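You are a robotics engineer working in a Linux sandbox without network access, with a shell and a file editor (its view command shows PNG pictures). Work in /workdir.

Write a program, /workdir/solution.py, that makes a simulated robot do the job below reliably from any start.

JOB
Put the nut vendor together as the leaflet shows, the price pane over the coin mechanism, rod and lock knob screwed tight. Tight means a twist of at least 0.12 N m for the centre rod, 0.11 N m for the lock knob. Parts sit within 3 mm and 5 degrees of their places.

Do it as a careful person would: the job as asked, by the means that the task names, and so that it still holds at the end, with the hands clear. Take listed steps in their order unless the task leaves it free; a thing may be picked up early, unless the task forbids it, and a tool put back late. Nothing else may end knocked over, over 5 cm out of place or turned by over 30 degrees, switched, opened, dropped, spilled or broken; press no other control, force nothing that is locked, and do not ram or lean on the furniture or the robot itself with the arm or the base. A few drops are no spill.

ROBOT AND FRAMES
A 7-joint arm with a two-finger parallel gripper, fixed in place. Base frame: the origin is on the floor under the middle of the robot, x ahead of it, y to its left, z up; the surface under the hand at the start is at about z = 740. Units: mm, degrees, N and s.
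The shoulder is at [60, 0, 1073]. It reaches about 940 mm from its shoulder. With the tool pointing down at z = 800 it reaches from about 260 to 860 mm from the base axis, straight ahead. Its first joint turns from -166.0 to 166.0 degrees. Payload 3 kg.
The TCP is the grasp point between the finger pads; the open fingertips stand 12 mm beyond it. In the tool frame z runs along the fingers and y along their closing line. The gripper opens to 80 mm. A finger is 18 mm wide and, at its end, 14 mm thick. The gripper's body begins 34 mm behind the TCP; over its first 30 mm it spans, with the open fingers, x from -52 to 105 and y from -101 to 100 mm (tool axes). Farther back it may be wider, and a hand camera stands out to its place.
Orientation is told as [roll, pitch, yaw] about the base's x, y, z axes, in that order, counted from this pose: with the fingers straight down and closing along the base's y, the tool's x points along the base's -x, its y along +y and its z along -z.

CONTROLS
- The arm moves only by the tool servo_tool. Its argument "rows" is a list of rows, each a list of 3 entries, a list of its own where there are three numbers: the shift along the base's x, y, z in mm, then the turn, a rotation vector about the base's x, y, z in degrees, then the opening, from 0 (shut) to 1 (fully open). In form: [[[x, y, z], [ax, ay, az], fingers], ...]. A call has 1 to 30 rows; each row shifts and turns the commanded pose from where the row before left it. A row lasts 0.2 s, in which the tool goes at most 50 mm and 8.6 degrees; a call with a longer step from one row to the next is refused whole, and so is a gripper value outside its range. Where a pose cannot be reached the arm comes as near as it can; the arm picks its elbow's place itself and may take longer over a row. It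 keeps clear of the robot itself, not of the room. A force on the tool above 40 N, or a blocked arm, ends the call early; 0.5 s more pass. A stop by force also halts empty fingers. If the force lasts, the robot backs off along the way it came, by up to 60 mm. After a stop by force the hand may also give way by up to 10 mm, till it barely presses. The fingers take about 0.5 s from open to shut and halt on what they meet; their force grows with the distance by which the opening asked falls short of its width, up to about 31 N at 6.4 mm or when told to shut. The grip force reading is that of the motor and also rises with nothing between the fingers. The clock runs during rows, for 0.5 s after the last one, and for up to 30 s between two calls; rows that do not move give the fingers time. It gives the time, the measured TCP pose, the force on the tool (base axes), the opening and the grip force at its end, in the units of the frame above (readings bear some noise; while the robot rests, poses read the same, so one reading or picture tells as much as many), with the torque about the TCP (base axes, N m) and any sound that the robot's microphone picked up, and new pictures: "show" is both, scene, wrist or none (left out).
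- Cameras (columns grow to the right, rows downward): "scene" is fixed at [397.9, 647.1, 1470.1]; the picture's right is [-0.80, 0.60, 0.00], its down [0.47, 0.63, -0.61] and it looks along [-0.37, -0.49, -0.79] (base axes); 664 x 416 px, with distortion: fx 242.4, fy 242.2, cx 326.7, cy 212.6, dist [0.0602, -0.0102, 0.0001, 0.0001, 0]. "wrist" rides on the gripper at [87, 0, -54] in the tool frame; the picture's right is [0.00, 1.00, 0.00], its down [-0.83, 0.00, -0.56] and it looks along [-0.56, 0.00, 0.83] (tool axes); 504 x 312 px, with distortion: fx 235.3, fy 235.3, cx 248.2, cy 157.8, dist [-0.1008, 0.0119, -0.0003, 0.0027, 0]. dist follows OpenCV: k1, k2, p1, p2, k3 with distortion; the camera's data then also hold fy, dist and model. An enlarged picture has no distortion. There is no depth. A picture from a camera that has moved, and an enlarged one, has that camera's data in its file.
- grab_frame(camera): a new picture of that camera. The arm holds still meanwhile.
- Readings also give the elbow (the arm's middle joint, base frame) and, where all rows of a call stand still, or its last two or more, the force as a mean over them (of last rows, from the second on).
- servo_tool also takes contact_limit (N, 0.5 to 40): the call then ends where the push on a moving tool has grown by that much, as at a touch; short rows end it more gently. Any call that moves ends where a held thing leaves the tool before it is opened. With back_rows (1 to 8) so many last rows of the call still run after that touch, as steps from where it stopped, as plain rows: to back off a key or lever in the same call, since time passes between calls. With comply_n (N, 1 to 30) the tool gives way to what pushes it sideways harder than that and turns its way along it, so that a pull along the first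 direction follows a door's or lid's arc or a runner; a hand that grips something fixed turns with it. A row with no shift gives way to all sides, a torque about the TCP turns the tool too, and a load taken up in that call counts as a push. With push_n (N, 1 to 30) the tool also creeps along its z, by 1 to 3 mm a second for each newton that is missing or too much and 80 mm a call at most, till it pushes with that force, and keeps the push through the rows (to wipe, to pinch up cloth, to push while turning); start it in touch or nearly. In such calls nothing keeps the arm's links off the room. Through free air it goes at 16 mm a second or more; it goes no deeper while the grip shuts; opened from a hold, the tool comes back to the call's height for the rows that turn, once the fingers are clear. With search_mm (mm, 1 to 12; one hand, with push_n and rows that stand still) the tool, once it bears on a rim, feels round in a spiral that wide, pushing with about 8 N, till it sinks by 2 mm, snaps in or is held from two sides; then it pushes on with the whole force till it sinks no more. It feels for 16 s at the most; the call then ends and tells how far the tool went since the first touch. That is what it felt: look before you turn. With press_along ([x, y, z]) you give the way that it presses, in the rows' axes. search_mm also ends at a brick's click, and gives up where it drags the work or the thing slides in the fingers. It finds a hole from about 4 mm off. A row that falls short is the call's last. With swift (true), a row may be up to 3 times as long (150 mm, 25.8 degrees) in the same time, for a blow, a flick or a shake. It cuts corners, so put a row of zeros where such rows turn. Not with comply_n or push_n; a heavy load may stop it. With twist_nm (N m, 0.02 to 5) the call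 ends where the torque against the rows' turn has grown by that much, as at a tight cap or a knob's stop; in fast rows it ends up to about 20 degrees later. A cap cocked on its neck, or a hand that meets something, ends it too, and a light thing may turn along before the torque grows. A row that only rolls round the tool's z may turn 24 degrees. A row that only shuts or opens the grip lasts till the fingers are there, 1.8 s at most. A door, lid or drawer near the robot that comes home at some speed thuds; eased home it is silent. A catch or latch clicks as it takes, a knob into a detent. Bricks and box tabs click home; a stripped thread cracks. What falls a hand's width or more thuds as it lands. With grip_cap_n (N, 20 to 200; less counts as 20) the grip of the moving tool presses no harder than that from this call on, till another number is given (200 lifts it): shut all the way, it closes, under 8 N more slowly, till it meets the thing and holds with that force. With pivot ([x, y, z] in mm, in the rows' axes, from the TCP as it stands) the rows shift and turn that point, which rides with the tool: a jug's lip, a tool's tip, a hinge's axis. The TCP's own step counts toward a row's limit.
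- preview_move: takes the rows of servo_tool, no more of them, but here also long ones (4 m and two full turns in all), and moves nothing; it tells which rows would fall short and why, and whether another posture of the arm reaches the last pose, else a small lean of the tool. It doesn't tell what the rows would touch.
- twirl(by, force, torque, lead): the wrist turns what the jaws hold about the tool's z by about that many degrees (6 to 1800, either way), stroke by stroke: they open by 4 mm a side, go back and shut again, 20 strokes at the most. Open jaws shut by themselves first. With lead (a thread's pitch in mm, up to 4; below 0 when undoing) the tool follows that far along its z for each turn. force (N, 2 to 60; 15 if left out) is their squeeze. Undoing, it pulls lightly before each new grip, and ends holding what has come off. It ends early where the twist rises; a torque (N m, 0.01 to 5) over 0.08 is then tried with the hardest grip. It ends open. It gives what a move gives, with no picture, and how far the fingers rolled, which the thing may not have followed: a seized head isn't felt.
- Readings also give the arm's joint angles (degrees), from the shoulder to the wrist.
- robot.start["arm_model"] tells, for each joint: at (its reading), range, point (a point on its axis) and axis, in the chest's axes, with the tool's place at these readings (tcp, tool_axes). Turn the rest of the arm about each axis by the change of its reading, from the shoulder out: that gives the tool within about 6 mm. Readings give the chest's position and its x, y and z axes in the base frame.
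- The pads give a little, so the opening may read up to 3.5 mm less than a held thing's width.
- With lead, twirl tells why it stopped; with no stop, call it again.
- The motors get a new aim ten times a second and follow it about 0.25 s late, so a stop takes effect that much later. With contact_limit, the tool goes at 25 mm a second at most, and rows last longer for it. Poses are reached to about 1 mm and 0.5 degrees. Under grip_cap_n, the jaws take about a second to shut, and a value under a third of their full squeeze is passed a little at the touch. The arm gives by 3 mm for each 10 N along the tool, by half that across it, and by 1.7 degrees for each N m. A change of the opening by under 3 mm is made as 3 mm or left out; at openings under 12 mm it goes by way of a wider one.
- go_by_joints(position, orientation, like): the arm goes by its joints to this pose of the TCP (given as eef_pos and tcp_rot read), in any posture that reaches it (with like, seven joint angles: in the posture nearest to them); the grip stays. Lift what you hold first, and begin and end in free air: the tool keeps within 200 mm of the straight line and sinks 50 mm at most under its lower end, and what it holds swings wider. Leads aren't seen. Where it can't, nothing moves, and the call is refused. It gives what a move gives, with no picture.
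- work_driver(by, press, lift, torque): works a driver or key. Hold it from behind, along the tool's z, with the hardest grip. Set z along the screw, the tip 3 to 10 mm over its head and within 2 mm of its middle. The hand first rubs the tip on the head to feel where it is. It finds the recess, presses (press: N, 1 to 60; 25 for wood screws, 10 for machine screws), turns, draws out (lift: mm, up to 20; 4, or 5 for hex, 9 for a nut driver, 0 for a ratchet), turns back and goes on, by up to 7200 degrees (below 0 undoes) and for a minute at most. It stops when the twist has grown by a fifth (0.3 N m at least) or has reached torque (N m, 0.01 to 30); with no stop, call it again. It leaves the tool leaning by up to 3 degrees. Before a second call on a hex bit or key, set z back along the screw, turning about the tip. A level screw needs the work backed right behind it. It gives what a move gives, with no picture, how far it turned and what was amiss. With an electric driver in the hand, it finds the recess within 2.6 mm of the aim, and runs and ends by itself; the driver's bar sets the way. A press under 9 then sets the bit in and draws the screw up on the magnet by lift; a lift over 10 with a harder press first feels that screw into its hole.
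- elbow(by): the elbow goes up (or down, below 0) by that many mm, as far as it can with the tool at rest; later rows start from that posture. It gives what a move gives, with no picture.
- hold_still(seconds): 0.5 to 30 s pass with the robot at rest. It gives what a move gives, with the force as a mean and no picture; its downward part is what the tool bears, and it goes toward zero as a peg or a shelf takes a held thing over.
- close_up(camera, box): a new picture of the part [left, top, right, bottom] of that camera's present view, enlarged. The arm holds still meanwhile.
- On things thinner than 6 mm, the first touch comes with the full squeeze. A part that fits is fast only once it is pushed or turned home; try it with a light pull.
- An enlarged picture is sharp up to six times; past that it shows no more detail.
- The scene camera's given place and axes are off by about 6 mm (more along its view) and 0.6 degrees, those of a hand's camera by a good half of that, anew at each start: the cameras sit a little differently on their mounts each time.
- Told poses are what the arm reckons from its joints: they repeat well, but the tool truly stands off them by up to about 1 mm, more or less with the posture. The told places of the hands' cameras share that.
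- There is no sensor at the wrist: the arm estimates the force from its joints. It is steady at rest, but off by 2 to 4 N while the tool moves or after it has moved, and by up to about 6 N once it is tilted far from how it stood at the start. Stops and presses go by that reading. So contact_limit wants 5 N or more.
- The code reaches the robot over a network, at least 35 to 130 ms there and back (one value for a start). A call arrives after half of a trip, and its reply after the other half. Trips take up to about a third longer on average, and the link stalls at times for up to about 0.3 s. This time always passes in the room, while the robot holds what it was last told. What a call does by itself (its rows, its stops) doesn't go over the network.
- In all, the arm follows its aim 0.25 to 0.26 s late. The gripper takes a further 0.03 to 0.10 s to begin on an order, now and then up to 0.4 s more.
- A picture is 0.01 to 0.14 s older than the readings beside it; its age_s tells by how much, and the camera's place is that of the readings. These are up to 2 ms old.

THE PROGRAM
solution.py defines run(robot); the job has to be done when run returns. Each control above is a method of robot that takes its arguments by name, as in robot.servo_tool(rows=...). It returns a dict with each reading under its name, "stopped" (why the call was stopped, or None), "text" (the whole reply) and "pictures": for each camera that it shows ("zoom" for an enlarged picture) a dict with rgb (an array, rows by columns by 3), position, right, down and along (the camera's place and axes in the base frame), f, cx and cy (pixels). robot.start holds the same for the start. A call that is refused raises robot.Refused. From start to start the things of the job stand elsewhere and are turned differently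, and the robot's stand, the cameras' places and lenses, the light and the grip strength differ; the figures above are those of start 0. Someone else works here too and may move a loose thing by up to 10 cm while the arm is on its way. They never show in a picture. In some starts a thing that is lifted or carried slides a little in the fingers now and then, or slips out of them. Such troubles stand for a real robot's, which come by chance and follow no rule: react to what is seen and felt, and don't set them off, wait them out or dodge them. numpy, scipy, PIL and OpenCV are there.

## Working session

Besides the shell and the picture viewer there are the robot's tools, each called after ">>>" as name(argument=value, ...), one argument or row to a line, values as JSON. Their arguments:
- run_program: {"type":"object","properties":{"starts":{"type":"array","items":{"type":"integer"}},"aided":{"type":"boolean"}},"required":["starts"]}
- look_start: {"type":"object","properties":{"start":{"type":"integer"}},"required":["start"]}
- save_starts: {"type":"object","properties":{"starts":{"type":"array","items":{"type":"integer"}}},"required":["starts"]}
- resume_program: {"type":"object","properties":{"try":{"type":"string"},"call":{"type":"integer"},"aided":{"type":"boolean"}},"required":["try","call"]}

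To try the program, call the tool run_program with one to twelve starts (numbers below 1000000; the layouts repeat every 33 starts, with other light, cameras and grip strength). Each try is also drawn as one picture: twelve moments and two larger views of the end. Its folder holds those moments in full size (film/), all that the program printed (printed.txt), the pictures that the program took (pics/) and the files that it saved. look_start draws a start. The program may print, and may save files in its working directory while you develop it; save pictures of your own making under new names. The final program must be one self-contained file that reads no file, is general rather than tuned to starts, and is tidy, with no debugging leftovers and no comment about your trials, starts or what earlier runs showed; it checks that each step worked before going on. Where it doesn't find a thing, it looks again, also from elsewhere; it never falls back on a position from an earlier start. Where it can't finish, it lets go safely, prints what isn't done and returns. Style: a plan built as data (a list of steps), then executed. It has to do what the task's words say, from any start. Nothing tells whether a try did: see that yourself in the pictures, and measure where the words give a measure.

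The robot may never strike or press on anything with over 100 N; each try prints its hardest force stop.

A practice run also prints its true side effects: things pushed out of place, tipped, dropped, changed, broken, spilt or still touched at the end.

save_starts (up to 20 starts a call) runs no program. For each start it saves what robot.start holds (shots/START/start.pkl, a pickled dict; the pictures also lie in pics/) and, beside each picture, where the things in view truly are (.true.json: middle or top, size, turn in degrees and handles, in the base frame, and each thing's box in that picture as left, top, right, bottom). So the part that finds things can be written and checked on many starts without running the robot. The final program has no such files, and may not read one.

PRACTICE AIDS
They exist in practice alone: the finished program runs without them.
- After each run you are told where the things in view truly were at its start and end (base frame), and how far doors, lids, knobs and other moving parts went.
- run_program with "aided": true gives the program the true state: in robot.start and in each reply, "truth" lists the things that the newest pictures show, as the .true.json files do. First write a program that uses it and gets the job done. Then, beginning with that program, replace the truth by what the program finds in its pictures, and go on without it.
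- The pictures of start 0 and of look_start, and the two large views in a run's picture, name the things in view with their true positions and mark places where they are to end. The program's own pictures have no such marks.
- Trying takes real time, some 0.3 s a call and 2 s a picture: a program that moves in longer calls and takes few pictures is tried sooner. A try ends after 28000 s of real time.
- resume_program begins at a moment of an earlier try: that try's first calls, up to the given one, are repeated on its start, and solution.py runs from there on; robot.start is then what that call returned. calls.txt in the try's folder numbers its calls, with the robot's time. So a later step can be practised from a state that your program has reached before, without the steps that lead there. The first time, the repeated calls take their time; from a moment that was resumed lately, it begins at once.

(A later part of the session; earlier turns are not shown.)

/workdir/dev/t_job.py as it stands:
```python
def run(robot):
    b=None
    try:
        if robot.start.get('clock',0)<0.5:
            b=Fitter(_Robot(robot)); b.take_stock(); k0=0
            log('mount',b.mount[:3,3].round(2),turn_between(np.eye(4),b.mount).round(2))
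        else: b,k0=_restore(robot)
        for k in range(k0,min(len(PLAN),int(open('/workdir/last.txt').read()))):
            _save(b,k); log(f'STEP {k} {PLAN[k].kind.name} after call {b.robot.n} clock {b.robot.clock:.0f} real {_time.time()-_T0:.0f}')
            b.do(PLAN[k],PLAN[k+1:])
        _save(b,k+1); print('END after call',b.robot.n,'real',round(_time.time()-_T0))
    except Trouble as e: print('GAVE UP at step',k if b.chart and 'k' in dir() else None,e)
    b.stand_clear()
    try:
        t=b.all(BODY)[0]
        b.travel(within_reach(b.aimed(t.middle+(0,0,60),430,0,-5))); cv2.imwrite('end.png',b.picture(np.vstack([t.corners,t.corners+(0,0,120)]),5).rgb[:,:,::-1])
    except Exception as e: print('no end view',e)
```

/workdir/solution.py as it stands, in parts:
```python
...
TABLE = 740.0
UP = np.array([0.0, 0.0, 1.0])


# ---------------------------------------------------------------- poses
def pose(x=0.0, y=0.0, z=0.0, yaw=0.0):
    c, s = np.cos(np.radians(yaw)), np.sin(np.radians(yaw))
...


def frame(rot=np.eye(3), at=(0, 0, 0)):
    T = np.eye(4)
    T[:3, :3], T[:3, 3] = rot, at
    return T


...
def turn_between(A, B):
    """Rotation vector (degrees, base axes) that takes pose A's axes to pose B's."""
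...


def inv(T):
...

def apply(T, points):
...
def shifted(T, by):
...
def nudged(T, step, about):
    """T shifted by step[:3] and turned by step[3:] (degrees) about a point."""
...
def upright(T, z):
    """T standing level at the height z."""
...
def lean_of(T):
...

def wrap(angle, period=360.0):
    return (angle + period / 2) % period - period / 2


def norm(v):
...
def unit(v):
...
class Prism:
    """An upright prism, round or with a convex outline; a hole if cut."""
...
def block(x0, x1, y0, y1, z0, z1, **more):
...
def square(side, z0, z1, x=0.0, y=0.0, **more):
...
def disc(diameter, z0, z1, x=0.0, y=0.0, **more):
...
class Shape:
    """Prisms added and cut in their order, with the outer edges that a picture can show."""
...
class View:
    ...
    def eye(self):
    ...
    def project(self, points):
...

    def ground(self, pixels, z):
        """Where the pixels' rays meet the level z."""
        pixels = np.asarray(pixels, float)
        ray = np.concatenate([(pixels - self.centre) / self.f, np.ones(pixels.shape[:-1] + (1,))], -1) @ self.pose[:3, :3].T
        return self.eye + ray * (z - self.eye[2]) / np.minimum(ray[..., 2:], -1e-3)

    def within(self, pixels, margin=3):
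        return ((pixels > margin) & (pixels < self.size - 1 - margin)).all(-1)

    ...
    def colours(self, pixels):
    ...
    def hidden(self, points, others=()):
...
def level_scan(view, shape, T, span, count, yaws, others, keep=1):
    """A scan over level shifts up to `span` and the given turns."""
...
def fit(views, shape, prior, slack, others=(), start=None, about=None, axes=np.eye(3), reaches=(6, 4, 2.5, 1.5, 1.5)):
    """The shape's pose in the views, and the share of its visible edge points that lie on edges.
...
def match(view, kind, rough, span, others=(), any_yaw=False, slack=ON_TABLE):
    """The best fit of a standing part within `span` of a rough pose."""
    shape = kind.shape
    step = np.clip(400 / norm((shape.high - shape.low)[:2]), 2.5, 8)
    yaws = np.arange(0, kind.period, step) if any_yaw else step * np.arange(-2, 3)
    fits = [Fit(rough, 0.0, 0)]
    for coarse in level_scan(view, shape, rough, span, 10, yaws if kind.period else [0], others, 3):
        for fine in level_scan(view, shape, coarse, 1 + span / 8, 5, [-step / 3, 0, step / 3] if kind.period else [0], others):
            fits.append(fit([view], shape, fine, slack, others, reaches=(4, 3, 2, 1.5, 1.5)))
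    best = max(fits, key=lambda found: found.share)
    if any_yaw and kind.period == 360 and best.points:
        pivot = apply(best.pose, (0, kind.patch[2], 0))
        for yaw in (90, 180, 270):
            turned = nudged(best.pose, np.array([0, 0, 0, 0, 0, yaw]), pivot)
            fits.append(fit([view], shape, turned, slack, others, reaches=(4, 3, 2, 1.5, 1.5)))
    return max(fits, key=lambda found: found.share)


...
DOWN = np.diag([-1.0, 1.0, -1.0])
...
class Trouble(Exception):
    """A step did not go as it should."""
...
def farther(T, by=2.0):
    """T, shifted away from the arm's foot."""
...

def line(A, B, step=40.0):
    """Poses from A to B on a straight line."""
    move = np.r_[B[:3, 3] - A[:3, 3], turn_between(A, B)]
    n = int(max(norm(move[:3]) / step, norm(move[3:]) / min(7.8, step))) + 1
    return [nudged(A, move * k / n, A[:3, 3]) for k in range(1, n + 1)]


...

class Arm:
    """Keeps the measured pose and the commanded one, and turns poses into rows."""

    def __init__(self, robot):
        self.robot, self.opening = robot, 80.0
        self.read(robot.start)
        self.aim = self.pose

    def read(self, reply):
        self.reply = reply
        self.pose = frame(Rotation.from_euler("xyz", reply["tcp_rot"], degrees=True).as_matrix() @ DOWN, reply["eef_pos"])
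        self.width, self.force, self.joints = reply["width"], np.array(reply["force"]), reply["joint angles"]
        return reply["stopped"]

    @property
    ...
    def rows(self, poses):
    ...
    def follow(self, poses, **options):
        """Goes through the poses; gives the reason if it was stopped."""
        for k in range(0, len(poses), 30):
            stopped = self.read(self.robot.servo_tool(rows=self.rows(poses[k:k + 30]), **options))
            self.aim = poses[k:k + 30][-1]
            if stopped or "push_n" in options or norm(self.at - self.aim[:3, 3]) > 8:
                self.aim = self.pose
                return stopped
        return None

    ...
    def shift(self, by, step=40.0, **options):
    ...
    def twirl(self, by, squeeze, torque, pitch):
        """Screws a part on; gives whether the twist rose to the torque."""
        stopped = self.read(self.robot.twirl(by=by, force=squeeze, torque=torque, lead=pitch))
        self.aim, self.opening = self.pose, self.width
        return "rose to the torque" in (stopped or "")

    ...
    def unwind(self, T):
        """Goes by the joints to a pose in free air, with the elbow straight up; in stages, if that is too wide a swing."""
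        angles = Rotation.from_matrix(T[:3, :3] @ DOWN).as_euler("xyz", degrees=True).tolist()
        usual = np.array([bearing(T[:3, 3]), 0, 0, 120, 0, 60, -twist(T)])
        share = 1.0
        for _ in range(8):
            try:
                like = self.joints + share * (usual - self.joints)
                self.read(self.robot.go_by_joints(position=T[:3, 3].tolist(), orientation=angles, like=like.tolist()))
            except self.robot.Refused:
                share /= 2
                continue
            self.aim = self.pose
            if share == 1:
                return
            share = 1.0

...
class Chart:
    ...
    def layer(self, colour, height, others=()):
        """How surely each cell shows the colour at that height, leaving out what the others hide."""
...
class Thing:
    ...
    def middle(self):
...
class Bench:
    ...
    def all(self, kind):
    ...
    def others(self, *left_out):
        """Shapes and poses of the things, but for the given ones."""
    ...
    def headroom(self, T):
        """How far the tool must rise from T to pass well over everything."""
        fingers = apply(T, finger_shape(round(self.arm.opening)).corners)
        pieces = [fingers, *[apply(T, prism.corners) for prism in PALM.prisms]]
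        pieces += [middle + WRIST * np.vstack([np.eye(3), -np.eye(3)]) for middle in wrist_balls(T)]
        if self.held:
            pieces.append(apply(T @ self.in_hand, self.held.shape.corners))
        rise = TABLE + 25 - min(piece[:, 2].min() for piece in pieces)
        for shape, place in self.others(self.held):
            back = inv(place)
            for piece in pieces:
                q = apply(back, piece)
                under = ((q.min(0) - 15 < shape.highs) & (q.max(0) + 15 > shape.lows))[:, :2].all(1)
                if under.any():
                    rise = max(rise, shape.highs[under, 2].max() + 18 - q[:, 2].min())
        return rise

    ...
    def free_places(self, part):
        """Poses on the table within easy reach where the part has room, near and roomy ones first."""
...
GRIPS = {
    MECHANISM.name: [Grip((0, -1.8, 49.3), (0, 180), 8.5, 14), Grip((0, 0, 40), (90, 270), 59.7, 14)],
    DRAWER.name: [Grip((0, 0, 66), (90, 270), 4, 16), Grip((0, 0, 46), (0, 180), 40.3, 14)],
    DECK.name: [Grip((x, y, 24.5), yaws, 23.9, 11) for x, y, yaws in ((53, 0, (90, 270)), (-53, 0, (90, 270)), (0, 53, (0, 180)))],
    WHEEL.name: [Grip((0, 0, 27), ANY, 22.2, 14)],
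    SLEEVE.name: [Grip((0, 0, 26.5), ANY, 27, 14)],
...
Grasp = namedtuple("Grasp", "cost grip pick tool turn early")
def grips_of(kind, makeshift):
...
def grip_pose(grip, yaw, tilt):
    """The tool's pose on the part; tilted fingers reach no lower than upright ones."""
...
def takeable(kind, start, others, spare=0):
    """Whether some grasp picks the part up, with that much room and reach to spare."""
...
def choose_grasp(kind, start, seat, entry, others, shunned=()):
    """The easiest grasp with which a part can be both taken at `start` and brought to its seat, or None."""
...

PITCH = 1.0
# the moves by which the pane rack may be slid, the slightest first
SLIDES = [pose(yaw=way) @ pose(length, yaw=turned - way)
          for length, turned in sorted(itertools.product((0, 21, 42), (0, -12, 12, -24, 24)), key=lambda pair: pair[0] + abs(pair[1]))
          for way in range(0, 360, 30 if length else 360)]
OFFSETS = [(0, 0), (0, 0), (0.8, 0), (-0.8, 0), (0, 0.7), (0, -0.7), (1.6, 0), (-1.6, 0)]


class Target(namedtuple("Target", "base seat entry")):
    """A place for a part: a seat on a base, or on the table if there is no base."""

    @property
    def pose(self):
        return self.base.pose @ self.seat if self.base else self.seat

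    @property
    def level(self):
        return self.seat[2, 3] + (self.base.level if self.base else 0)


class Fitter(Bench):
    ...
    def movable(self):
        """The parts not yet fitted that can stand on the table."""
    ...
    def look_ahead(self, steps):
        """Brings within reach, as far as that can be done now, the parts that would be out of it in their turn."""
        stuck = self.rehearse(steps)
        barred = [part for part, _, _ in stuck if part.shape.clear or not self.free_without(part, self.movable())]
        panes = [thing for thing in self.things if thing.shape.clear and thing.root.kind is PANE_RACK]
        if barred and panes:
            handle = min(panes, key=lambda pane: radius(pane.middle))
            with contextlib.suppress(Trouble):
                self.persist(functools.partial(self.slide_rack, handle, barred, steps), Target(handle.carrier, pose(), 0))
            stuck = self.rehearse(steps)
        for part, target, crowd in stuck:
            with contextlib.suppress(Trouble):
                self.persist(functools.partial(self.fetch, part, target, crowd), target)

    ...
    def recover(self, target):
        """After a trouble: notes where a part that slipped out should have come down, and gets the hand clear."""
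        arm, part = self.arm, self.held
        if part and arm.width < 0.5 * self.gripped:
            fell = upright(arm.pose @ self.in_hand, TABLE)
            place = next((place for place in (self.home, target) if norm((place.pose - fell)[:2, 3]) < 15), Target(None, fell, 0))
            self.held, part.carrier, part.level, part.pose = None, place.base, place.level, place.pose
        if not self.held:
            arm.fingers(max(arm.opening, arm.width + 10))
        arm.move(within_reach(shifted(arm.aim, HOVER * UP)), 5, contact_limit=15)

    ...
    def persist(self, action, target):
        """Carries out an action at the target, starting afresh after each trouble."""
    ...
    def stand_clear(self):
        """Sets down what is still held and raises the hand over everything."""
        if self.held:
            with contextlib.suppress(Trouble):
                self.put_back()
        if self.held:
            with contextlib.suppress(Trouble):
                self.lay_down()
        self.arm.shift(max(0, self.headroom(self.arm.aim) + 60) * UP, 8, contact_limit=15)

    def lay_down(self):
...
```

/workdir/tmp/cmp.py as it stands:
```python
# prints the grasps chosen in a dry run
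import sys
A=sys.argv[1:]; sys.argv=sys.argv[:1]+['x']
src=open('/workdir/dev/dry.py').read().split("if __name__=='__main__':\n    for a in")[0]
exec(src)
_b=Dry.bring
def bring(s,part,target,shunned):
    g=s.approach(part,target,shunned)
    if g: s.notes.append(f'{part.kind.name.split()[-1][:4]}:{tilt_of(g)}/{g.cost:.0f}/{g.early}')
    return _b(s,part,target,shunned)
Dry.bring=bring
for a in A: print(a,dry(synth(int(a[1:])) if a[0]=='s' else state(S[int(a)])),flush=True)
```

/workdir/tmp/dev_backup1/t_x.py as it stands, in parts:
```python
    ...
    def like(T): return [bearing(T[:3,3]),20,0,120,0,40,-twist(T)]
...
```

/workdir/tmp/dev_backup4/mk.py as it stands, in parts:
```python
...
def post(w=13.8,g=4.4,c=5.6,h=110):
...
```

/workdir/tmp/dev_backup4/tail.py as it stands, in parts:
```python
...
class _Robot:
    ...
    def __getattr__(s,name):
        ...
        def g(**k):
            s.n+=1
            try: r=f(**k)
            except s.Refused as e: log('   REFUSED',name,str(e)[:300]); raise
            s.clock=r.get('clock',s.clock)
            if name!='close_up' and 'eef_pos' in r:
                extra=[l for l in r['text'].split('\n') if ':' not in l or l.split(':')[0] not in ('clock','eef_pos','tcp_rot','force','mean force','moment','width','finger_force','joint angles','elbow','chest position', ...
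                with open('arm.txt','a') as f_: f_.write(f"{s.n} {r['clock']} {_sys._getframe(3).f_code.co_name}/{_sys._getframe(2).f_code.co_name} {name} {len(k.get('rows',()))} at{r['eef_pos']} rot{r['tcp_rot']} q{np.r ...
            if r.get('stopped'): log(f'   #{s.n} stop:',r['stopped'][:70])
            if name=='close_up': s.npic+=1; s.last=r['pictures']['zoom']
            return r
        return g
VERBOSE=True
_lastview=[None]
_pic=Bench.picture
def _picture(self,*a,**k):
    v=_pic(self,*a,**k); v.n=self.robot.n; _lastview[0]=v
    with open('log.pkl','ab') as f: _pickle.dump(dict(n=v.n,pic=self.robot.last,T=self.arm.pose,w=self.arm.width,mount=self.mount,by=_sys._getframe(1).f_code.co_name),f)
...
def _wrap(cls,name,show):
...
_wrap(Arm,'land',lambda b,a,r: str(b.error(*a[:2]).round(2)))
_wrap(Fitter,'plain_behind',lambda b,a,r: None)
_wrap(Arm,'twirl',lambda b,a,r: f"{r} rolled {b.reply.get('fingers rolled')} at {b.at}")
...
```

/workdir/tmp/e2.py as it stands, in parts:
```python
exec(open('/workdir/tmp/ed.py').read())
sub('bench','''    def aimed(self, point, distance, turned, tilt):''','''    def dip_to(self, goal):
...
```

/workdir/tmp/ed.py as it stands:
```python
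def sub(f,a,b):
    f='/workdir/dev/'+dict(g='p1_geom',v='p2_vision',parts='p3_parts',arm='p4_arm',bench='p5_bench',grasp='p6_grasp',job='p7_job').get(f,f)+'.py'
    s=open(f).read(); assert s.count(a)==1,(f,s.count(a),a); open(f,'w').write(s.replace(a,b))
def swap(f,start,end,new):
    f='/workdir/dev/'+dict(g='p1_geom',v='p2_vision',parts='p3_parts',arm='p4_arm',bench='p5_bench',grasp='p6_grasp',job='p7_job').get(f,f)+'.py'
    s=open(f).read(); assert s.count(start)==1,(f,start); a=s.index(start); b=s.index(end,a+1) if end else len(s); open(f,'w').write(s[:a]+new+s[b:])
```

```bash
cd /workdir && grep -n "lean_of" dev/*.py | cut -c1-100; for f in dev/p[0-9]_*.py; do awk -v f=$f 'length>120{print f":"NR": "$0}' $f; done
```

```text
dev/core.py:89:            print(o['make'].__name__,o['T'][:3,3].round(2),round(yaw_of(o['T']),2),'l
dev/p1_geom.py:63:def lean_of(T):
dev/p1_geom.py:151:         self.walls = np.vstack([rim - depth * UP for p, rim in zip(prisms, rims) for depth in np.arange(0, p.z1 - p.z0, 5)])
dev/p2_vision.py:29:         ray = np.concatenate([(pixels - self.centre) / self.f, np.ones(pixels.shape[:-1] + (1,))], -1) @ self.pose[:3, :3].T
dev/p2_vision.py:80:         """Where, within reach of the point, a strip 3 mm wide changes its look, and again `second` mm on, while the ground beside it does not."""
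dev/p2_vision.py:83:         profile = cv2.blur(self.colours(self.project(middles[:, None, None] + lanes[..., None] * across)).mean(2), (1, 5))
dev/p2_vision.py:201:         for fine in level_scan(view, shape, coarse, 1 + span / 8, 5, [-step / 3, 0, step / 3] if kind.period else [0], others):
dev/p3_parts.py:7:     return Shape([square(141, 0, 8, edges=""), square(130.3, 8, 84.5, edges="ts"), square(120.1, 12, 84.5, cut=True, edges="t"),
dev/p3_parts.py:14:     return Shape([block(-29.85, 29.85, -6.05, -3.25, 0, 44, edges="ts"), block(-24.4, 24.4, -3.25, 2.5, 0, 44, edges="ts"),
dev/p3_parts.py:21:                   block(-55.4, 55.4, -17.8, 17.8, 2, 49.8, cut=True, edges="t"), block(-1.9, 1.9, -17.3, 17.3, 2, 69.7)])
dev/p3_parts.py:42:     return Shape([disc(25.8, 0, 2.7), Prism(0, 2.7, np.vstack([[0, 0], 41 * np.c_[np.cos(arc), np.sin(arc)]]), edges="t"),
dev/p3_parts.py:120: PALM = Shape([block(-23, 23, -101, 101, -64, -34), block(-32, 32, -104, 104, -100, -64), block(-46, 46, -104, 104, -160, -100),
dev/p4_arm.py:51:     return np.array([top, *[wrist + aside * left + along * back for aside, along in ((0, 0), (40, 0), (78, 0), (78, 70), (50, 150))]])
dev/p4_arm.py:99:     first, last = (np.r_[B[:3, 3] - A[:3, 3], turn_between(A, B)] for A, B in ((start, poses[0]), ([start, *poses][-2], poses[-1])))
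dev/p4_arm.py:100:     return [nudged(start, 0.3 * first, start[:3, 3]), *poses[:-1], nudged(poses[-1], -0.3 * last, poses[-1][:3, 3]), poses[-1]]
dev/p4_arm.py:113:         self.pose = frame(Rotation.from_euler("xyz", reply["tcp_rot"], degrees=True).as_matrix() @ DOWN, reply["eef_pos"])
dev/p4_arm.py:160:         """Goes by the joints to a pose in free air, with the elbow straight up; in stages, if that is too wide a swing."""
dev/p5_bench.py:82:         layer = self.layer(kind.colour, level - TABLE + height, others) * cv2.erode(self.table, np.ones((7, 7), np.uint8))
dev/p5_bench.py:95:                 best[(np.abs((self.xy - T[:2, 3]) @ T[:2, :2] - shape.middle[:2]) < (shape.high - shape.middle)[:2] + 25).all(-1)] = 0
dev/p5_bench.py:258:         return q * (1 + k1 * square_radius + k2 * square_radius ** 2) * self.lens["f"] + (self.lens["cx"], self.lens["cy"])
dev/p5_bench.py:381:         """Looks at a thing where it should stand and notes its exact pose; False if it is not there, None if it is hidden."""
dev/p5_bench.py:398:         """The distance from the thing's footprint, were it at T, to the other things on the table; 0 near the table's edge."""
dev/p5_bench.py:408:         grid = itertools.product(range(360, 700, 40), range(-100, 101, 5), (0, 45, 90, 135) if part.kind.period else (0,))
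dev/p6_grasp.py:16:     DECK.name: [Grip((x, y, 24.5), yaws, 23.9, 11) for x, y, yaws in ((53, 0, (90, 270)), (-53, 0, (90, 270)), (0, 53, (0, 180)))],
dev/p6_grasp.py:102:     tools = ((grip, grip_pose(grip, yaw + grip.skew, tilt)) for tilt in TILTS for grip in grips_of(kind, True) for yaw in grip.yaws)
dev/p6_grasp.py:143:                 best = Grasp(cost, grip, grip_pose(grip, yaw + grip.skew, tilt), grip_pose(grip, yaw, tilt), turned, early)
dev/p7_job.py:30:           for length, turned in sorted(itertools.product((0, 21, 42), (0, -12, 12, -24, 24)), key=lambda pair: pair[0] + abs(pair[1]))
dev/p7_job.py:80:         stopped = arm.follow([*line(arm.aim, shifted(aim, 30 * UP), 8), *line(shifted(aim, 30 * UP), aim, 5)], contact_limit=8)
dev/p7_job.py:96:         self.home = Target(part.carrier, inv(part.carrier.pose) @ seat if part.carrier else seat, 15 if part.carrier else 0)
dev/p7_job.py:177:             found = fit([view], post.shape, post.pose, (0.3, 0.3, 0.3, 0.6, 0.6, 2), self.others(post), about=np.zeros(3))
dev/p7_job.py:186:         rays = (ends[:, None] + 0.06 * norm(ends - eye)[:, None, None] * np.vstack([np.eye(3), -np.eye(3)])).reshape(-1, 3) - eye
dev/p7_job.py:188:         hidden = any(shape.hides(apply(inv(place), ground), apply(inv(place), eye)).any() for shape, place in self.others(self.held))
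dev/p7_job.py:197:             asides = [min(0, 30 - apply(self.in_hand, self.held.shape.corners)[:, 0].max()) * unit(T[:3, 0] * (1, 1, 0))]
dev/p7_job.py:267:             fits = [fit([view], part.shape, shifted(T, rise * UP), (1, 1, 1, 1, 1, 2), self.others(part)) for rise in (0, 3, 6, 10)]
dev/p7_job.py:279:         """Turns a part down its thread till the twist has twice risen over what counts as tight, then on till the pads slide."""
dev/p7_job.py:307:         for T in (place @ pose(yaw=yaw) for place in self.free_places(part)[:40] for yaw in range(0, part.kind.period or 1, 180)):
dev/p7_job.py:314:         return [thing for thing in self.things if thing.kind.name in GRIPS and not thing.shape.clear and thing.root.kind is not BODY]
dev/p7_job.py:336:         """Goes through the steps in thought; gives the parts that could not be taken in their turn, with target and crowd."""
dev/p7_job.py:342:                     if not (choose_grasp(part.kind, farther(part.pose), target.pose, target.entry, crowd) if part.shape.clear
dev/p7_job.py:356:                         and all(takeable(part.kind, part.pose, self.others(part, *self.movable()), spare=2) for part in barred)
dev/p7_job.py:381:                 self.persist(functools.partial(self.slide_rack, handle, barred, steps), Target(handle.carrier, pose(), 0))
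dev/p7_job.py:394:             place = next((place for place in (self.home, target) if norm((place.pose - fell)[:2, 3]) < 15), Target(None, fell, 0))
```

```bash
cd /workdir && cp -r dev tmp/dev_backup5 && grep -n "\.ground(" dev/p[0-9]*.py; cat > tmp/e3.py <<'E'
exec(open('/workdir/tmp/ed.py').read())
swap('g','def lean_of(T):','def wrap','')
sub('g','''        self.walls = np.vstack([rim - depth * UP for p, rim in zip(prisms, rims) for depth in np.arange(0, p.z1 - p.z0, 5)])
''','''        self.walls = np.vstack([rim - depth * UP for p, rim in zip(prisms, rims)
                                for depth in np.arange(0, p.z1 - p.z0, 5)])
''')
swap('v','    def ground(self, pixels, z):','    def within','')
sub('v','''        """Where, within reach of the point, a strip 3 mm wide changes its look, and again `second` mm on, while the ground beside it does not."""
''','''        """The end of a strip 3 mm wide, within reach of the point.

        There the strip changes its look, and again `second` mm on, while the ground beside it does not.
        """
''')
sub('v','''        profile = cv2.blur(self.colours(self.project(middles[:, None, None] + lanes[..., None] * across)).mean(2), (1, 5))
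''','''        pixels = self.project(middles[:, None, None] + lanes[..., None] * across)
        profile = cv2.blur(self.colours(pixels).mean(2), (1, 5))
''')
sub('v','''    for coarse in level_scan(view, shape, rough, span, 10, yaws if kind.period else [0], others, 3):
        for fine in level_scan(view, shape, coarse, 1 + span / 8, 5, [-step / 3, 0, step / 3] if kind.period else [0], others):
''','''    yaws, fine_yaws = (yaws, [-step / 3, 0, step / 3]) if kind.period else ([0], [0])
    for coarse in level_scan(view, shape, rough, span, 10, yaws, others, 3):
        for fine in level_scan(view, shape, coarse, 1 + span / 8, 5, fine_yaws, others):
''')
sub('parts','''square(130.3, 8, 84.5, edges="ts"), square(120.1, 12, 84.5, cut=True, edges="t"),
                  block(-25.15''','''square(130.3, 8, 84.5, edges="ts"),
                  square(120.1, 12, 84.5, cut=True, edges="t"), block(-25.15''')
sub('parts','''    return Shape([block(-29.85, 29.85, -6.05, -3.25, 0, 44, edges="ts"), block(-24.4, 24.4, -3.25, 2.5, 0, 44, edges="ts"),
                  block(-24.4, 24.4, 2.5, 3.3, 0, 35.8, edges=""), block(-29.85, 29.85, 3.3, 6.05, 0, 35.8, edges="ts"),
                  block(-18.5, 18.5, 6.05, 17.6, 0.5, 33), block(-16.3, 16.3, -19.5, -9.2, 13, 19.5, edges="t")], 1.2)
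''','''    return Shape([block(-29.85, 29.85, -6.05, -3.25, 0, 44, edges="ts"),
                  block(-24.4, 24.4, -3.25, 2.5, 0, 44, edges="ts"),
                  block(-24.4, 24.4, 2.5, 3.3, 0, 35.8, edges=""),
                  block(-29.85, 29.85, 3.3, 6.05, 0, 35.8, edges="ts"),
                  block(-18.5, 18.5, 6.05, 17.6, 0.5, 33),
                  block(-16.3, 16.3, -19.5, -9.2, 13, 19.5, edges="t")], 1.2)
''')
sub('parts','''cut=True, edges="t"), block(-1.9, 1.9''','''cut=True, edges="t"),
                  block(-1.9, 1.9''')
sub('parts','''    return Shape([disc(25.8, 0, 2.7), Prism(0, 2.7, np.vstack([[0, 0], 41 * np.c_[np.cos(arc), np.sin(arc)]]), edges="t"),
''','''    sector = np.vstack([[0, 0], 41 * np.c_[np.cos(arc), np.sin(arc)]])
    return Shape([disc(25.8, 0, 2.7), Prism(0, 2.7, sector, edges="t"),
''')
sub('parts','''PALM = Shape([block(-23, 23, -101, 101, -64, -34), block(-32, 32, -104, 104, -100, -64), block(-46, 46, -104, 104, -160, -100),
              block(-52, -23, -23, 23, -90, -34), block(23, 106, -18, 18, -100, -38)], 12.0)''','''PALM = Shape([block(-23, 23, -101, 101, -64, -34), block(-32, 32, -104, 104, -100, -64),
              block(-46, 46, -104, 104, -160, -100), block(-52, -23, -23, 23, -90, -34),
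              block(23, 106, -18, 18, -100, -38)], 12.0)''')
sub('arm','''    return np.array([top, *[wrist + aside * left + along * back for aside, along in ((0, 0), (40, 0), (78, 0), (78, 70), (50, 150))]])
''','''    offsets = ((0, 0), (40, 0), (78, 0), (78, 70), (50, 150))
    return np.array([top, *[wrist + aside * left + along * back for aside, along in offsets]])
''')
swap('arm','def line(A, B','class Arm','''def step_between(A, B):
    """The shift and the turn that lead from pose A to pose B."""
    return np.r_[B[:3, 3] - A[:3, 3], turn_between(A, B)]


def part_way(A, B, share):
    return nudged(A, share * step_between(A, B), A[:3, 3])


def line(A, B, step=40.0):
    """Poses from A to B on a straight line."""
    move = step_between(A, B)
    n = int(max(norm(move[:3]) / step, norm(move[3:]) / min(7.8, step))) + 1
    return [part_way(A, B, k / n) for k in range(1, n + 1)]


def eased(start, poses):
    """The poses with a slow first and last row; none if they go nowhere."""
    if norm(step_between(start, poses[-1])) < 0.01:
        return []
    return [part_way(start, poses[0], 0.3), *poses[:-1], part_way([start, *poses][-2], poses[-1], 0.7), poses[-1]]


''')
sub('arm','''        self.reply = reply
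        self.pose = frame(Rotation.from_euler("xyz", reply["tcp_rot"], degrees=True).as_matrix() @ DOWN, reply["eef_pos"])
        self.width, self.force, self.joints = reply["width"], np.array(reply["force"]), reply["joint angles"]
        return reply["stopped"]
''','''        turned = Rotation.from_euler("xyz", reply["tcp_rot"], degrees=True).as_matrix()
        self.pose = frame(turned @ DOWN, reply["eef_pos"])
        self.width, self.joints = reply["width"], reply["joint angles"]
        return reply["stopped"]

    def call(self, control, **arguments):
        """Works a control of the robot; gives the reason if it was stopped."""
        try:
            return self.read(control(**arguments))
        except self.robot.Refused as refusal:
            raise Trouble(f"the robot refused a move ({refusal})") from None
''')
sub('arm','self.read(self.robot.servo_tool(rows=self.rows(poses[k:k + 30]), **options))','self.call(self.robot.servo_tool, rows=self.rows(poses[k:k + 30]), **options)')
sub('arm','self.read(self.robot.twirl(by=by, force=squeeze, torque=torque, lead=pitch))','self.call(self.robot.twirl, by=by, force=squeeze, torque=torque, lead=pitch)')
sub('arm','''                self.read(self.robot.go_by_joints(position=T[:3, 3].tolist(), orientation=angles, like=like.tolist()))
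            except self.robot.Refused:
''','''                self.call(self.robot.go_by_joints, position=T[:3, 3].tolist(), orientation=angles, like=like.tolist())
            except Trouble:
''')
sub('arm','"""Goes by the joints to a pose in free air, with the elbow straight up; in stages, if that is too wide a swing."""','"""Goes by the joints to a pose in free air, with the elbow straight up; a wide swing is made in stages."""')
sub('bench','''        layer = self.layer(kind.colour, level - TABLE + height, others) * cv2.erode(self.table, np.ones((7, 7), np.uint8))
''','''        layer = self.layer(kind.colour, level - TABLE + height, others)
        layer *= cv2.erode(self.table, np.ones((7, 7), np.uint8))
''')
sub('bench','''                best[(np.abs((self.xy - T[:2, 3]) @ T[:2, :2] - shape.middle[:2]) < (shape.high - shape.middle)[:2] + 25).all(-1)] = 0
''','''                local = (self.xy - T[:2, 3]) @ T[:2, :2]
                best[((local > shape.low[:2] - 25) & (local < shape.high[:2] + 25)).all(-1)] = 0
''')
sub('bench','''        return q * (1 + k1 * square_radius + k2 * square_radius ** 2) * self.lens["f"] + (self.lens["cx"], self.lens["cy"])
''','''        q = q * (1 + k1 * square_radius + k2 * square_radius ** 2)
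        return q * self.lens["f"] + (self.lens["cx"], self.lens["cy"])
''')
sub('bench','"""Looks at a thing where it should stand and notes its exact pose; False if it is not there, None if it is hidden."""','"""Looks at a thing where it should stand and notes its exact pose; False if it is gone, None if hidden."""')
sub('bench','''"""The distance from the thing's footprint, were it at T, to the other things on the table; 0 near the table's edge."""''','''"""The distance from the thing's footprint, were it at T, to the other things; 0 near the table's edge."""''')
sub('bench','''        grid = itertools.product(range(360, 700, 40), range(-100, 101, 5), (0, 45, 90, 135) if part.kind.period else (0,))
''','''        yaws = (0, 45, 90, 135) if part.kind.period else (0,)
        grid = itertools.product(range(360, 700, 40), range(-100, 101, 5), yaws)
''')
sub('grasp','''yaws, 23.9, 11) for x, y, yaws in''','''yaws, 23.9, 11)
                for x, y, yaws in''')
sub('grasp','''tilt)) for tilt in TILTS for grip in grips_of(kind, True)''','''tilt))
             for tilt in TILTS for grip in grips_of(kind, True)''')
sub('grasp','''                best = Grasp(cost, grip, grip_pose(grip, yaw + grip.skew, tilt), grip_pose(grip, yaw, tilt), turned, early)
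''','''                pick, tool = grip_pose(grip, yaw + grip.skew, tilt), grip_pose(grip, yaw, tilt)
                best = Grasp(cost, grip, pick, tool, turned, early)
''')
swap('job','PITCH = 1.0','class Target','''PITCH = 1.0

# how far beside its seat a part is lined up, try after try
OFFSETS = [(0, 0), (0, 0), (0.8, 0), (-0.8, 0), (0, 0.7), (0, -0.7), (1.6, 0), (-1.6, 0)]

# the moves by which the pane rack may be slid, the slightest first
SLIDES = [pose(yaw=way) @ pose(length, yaw=turned - way)
          for length, turned in sorted(itertools.product((0, 21, 42), (0, -12, 12, -24, 24)), key=lambda pair: norm(pair))
          for way in range(0, 360, 30 if length else 360)]


'''.replace("key=lambda pair: norm(pair)","key=norm"))
sub('job','''        stopped = arm.follow([*line(arm.aim, shifted(aim, 30 * UP), 8), *line(shifted(aim, 30 * UP), aim, 5)], contact_limit=8)
''','''        over = shifted(aim, 30 * UP)
        stopped = arm.follow([*line(arm.aim, over, 8), *line(over, aim, 5)], contact_limit=8)
''')
sub('job','''        self.home = Target(part.carrier, inv(part.carrier.pose) @ seat if part.carrier else seat, 15 if part.carrier else 0)
''','''        self.home = Target(part.carrier, inv(part.carrier.pose) @ seat, 15) if part.carrier else Target(None, seat, 0)
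''')
sub('job','''            found = fit([view], post.shape, post.pose, (0.3, 0.3, 0.3, 0.6, 0.6, 2), self.others(post), about=np.zeros(3))
''','''            found = fit([view], post.shape, post.pose, (0.3, 0.3, 0.3, 0.6, 0.6, 2), self.others(post),
                        about=np.zeros(3))
''')
sub('job','''        rays = (ends[:, None] + 0.06 * norm(ends - eye)[:, None, None] * np.vstack([np.eye(3), -np.eye(3)])).reshape(-1, 3) - eye
''','''        rays = (ends[:, None] + 0.06 * norm(ends - eye)[:, None, None] * SIX_WAYS).reshape(-1, 3) - eye
''')
sub('g','''UP = np.array([0.0, 0.0, 1.0])
''','''UP = np.array([0.0, 0.0, 1.0])
SIX_WAYS = np.vstack([np.eye(3), -np.eye(3)])
''')
sub('bench','WRIST * np.vstack([np.eye(3), -np.eye(3)])','WRIST * SIX_WAYS')
sub('job','''apply(inv(place), eye)).any() for shape, place in self.others(self.held))''','''apply(inv(place), eye)).any()
                     for shape, place in self.others(self.held))''')
sub('job','''            asides = [min(0, 30 - apply(self.in_hand, self.held.shape.corners)[:, 0].max()) * unit(T[:3, 0] * (1, 1, 0))]
''','''            jutting = apply(self.in_hand, self.held.shape.corners)[:, 0].max()
            asides = [min(0, 30 - jutting) * unit(T[:3, 0] * (1, 1, 0))]
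''')
sub('job','''(1, 1, 1, 1, 1, 2), self.others(part)) for rise in (0, 3, 6, 10)]''','''(1, 1, 1, 1, 1, 2), self.others(part))
                    for rise in (0, 3, 6, 10)]''')
sub('job','"""Turns a part down its thread till the twist has twice risen over what counts as tight, then on till the pads slide."""','"""Turns a part down its thread till the twist has twice passed what counts as tight, then till the pads slide."""'.replace('down its thread ','home '))
sub('job','''        for T in (place @ pose(yaw=yaw) for place in self.free_places(part)[:40] for yaw in range(0, part.kind.period or 1, 180)):
''','''        for place, yaw in itertools.product(self.free_places(part)[:40], range(0, part.kind.period or 1, 180)):
            T = place @ pose(yaw=yaw)
''')
sub('job','''for thing in self.things if thing.kind.name in GRIPS and not''','''for thing in self.things
                if thing.kind.name in GRIPS and not''')
sub('job','"""Goes through the steps in thought; gives the parts that could not be taken in their turn, with target and crowd."""','"""Goes through the steps in thought; gives each part that could not be taken, with its target and crowd."""')
sub('job','''                    if not (choose_grasp(part.kind, farther(part.pose), target.pose, target.entry, crowd) if part.shape.clear
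                            else takeable(part.kind, part.pose, crowd, spare=1)):
''','''                    if not (choose_grasp(part.kind, farther(part.pose), target.pose, target.entry, crowd)
                            if part.shape.clear else takeable(part.kind, part.pose, crowd, spare=1)):
''')
sub('job','''                        and all(takeable(part.kind, part.pose, self.others(part, *self.movable()), spare=2) for part in barred)
''','''                        and all(takeable(part.kind, part.pose, self.others(part, *self.movable()), spare=2)
                                for part in barred)
''')
sub('job','''                self.persist(functools.partial(self.slide_rack, handle, barred, steps), Target(handle.carrier, pose(), 0))
''','''                self.persist(functools.partial(self.slide_rack, handle, barred, steps), Target(handle.root, pose(), 0))
''')
sub('job','''            fell = upright(arm.pose @ self.in_hand, TABLE)
            place = next((place for place in (self.home, target) if norm((place.pose - fell)[:2, 3]) < 15), Target(None, fell, 0))
''','''            fell = Target(None, upright(arm.pose @ self.in_hand, TABLE), 0)
            place = next(place for place in (self.home, target, fell) if norm((place.pose - fell.pose)[:2, 3]) < 15)
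''')
sub('job','''        self.arm.shift(max(0, self.headroom(self.arm.aim) + 60) * UP, 8, contact_limit=15)
''','''        with contextlib.suppress(Trouble):
            self.arm.shift(max(0, self.headroom(self.arm.aim) + 60) * UP, 8, contact_limit=15)
''')
sub('tail','''VERBOSE=True
''','''VERBOSE=True
_rd=Arm.read
def _read(self,reply): self.reply=reply; self.force=np.array(reply['force']); return _rd(self,reply)
Arm.read=_read
''')
sub('tail','{_sys._getframe(3).f_code.co_name}/{_sys._getframe(2).f_code.co_name}','{_sys._getframe(4).f_code.co_name}/{_sys._getframe(3).f_code.co_name}')
sub('tail',"_wrap(Fitter,'plain_behind',lambda b,a,r: None)","_wrap(Bench,'dip_to',lambda b,a,r: (b.headroom(a[0])>15 or not r) and f'{r} {b.headroom(a[0]):.0f}')")
E
python3 tmp/e3.py; ./build.sh final; awk 'length>120' solution.py; head -12 dev/core.py; grep -n "ground\|lean_of" dev/*.py | cut -c1-90
```

```text
                  square(120.1, 12, 84.5, cut=True, edges="t"), block(-25.15, 25.15, -65.15, -60.05, 39.3, 84.5, cut=True),
import pickle,sys,os
for _f in ('p1_geom','p2_vision','p3_parts','p4_arm','p5_bench'): exec(open(f'/workdir/dev/{_f}.py').read())
sys.path.insert(0,'/workdir')
from tools_mont import mont
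def tukey(error, width): return np.clip(1 - (error / width) ** 2, 0, 1) ** 2
def load(run): return pickle.load(open(f'/workdir/runs/{run}/log.pkl','rb'))
def draw(view,items,scale=2,others=(),crop=None,text=None):
    im=cv2.resize(np.ascontiguousarray(view.rgb[:,:,::-1]),None,fx=scale,fy=scale,interpolation=cv2.INTER_CUBIC)
    allp=[]
    for shape,T in items:
        p,t=view.visible(shape,T,others)
        if not len(p): continue
dev/core.py:89:            print(o['make'].__name__,o['T'][:3,3].round(2),round(yaw_of(o['
dev/p2_vision.py:76:        There the strip changes its look, and again `second` mm on, wh
dev/p7_job.py:192:        ground = eye + rays * (TABLE + 1 - eye[2]) / np.minimum(rays[:, 
dev/p7_job.py:193:        hidden = any(shape.hides(apply(inv(place), ground), apply(inv(pl
dev/p7_job.py:195:        return not hidden and all(map(self.chart.on_table, ground))
```

```bash
cd /workdir && python3 - <<'E'
exec(open('/workdir/tmp/ed.py').read())
sub('parts','''cut=True, edges="t"), block(-25.15''','''cut=True, edges="t"),
                  block(-25.15''')
E
(OMP_NUM_THREADS=1 python3 tmp/cmp.py 15 18 > tmp/c1.txt 2>&1 &); OMP_NUM_THREADS=1 python3 tmp/cmp.py 10 7; sleep 10; cat tmp/c1.txt; ./build.sh t_job.py; cat last.txt
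```

```text
10 slide@0[ 0. 42.]-24 mech:31/11/0 draw:22/6/0 deck:0/2/0 whee:0/1/0 slee:0/5/1 slee:8/5/0 slee:8/4/0 cove:0/2/0 rod:0/1/0 post:0/1/0 post:-8/3/0 post:-8/5/0 post:-16/8/0 pane:-16/9/0 pane:-16/8/0 pane:0/6/0 pane:-8/11/0 lid:0/1/0 knob:0/2/0 [14s]
7 mech:-28/13/0 draw:22/6/0 deck:0/2/0 whee:16/5/0 slee:-8/6/0 slee:8/5/0 slee:8/4/0 cove:0/7/0 aside:cover@5/0/sk0 cove:0/2/0 rod:-8/5/0 post:16/5/0 post:31/8/0 post:34/10/0 post:34/15/0 pane:0/4/0 pane:0/4/0 pane:0/3/0 pane:0/3/0 lid:0/1/0 knob:0/2/0 [16s]
15 post:8/5/0 aside:post@0/8 mech:-28/24/0 aside:mechanism@0/-28/sk-45 mech:31/10/0 draw:22/6/0 deck:0/7/0 whee:16/5/0 slee:16/8/1 slee:8/5/0 slee:8/4/0 cove:8/8/0 aside:cover@5/8/sk0 cove:0/2/0 rod:0/1/0 post:0/1/0 post:0/1/0 post:0/1/0 post:0/1/0 pane:0/4/0 pane:0/4/0 pane:0/3/0 pane:0/3/0 lid:0/1/0 knob:0/2/0 [19s]
18 knob:28/19/0 aside:knob@0/28/sk0 mech:28/11/0 draw:22/6/0 deck:0/3/0 whee:0/1/0 slee:0/5/1 slee:8/5/0 slee:8/5/0 cove:0/2/0 rod:0/1/0 post:0/1/0 post:0/3/0 post:-8/4/0 post:-16/8/0 pane:0/4/0 pane:0/4/0 pane:0/3/0 pane:0/3/0 lid:0/1/0 knob:0/2/0 [19s]
12
```

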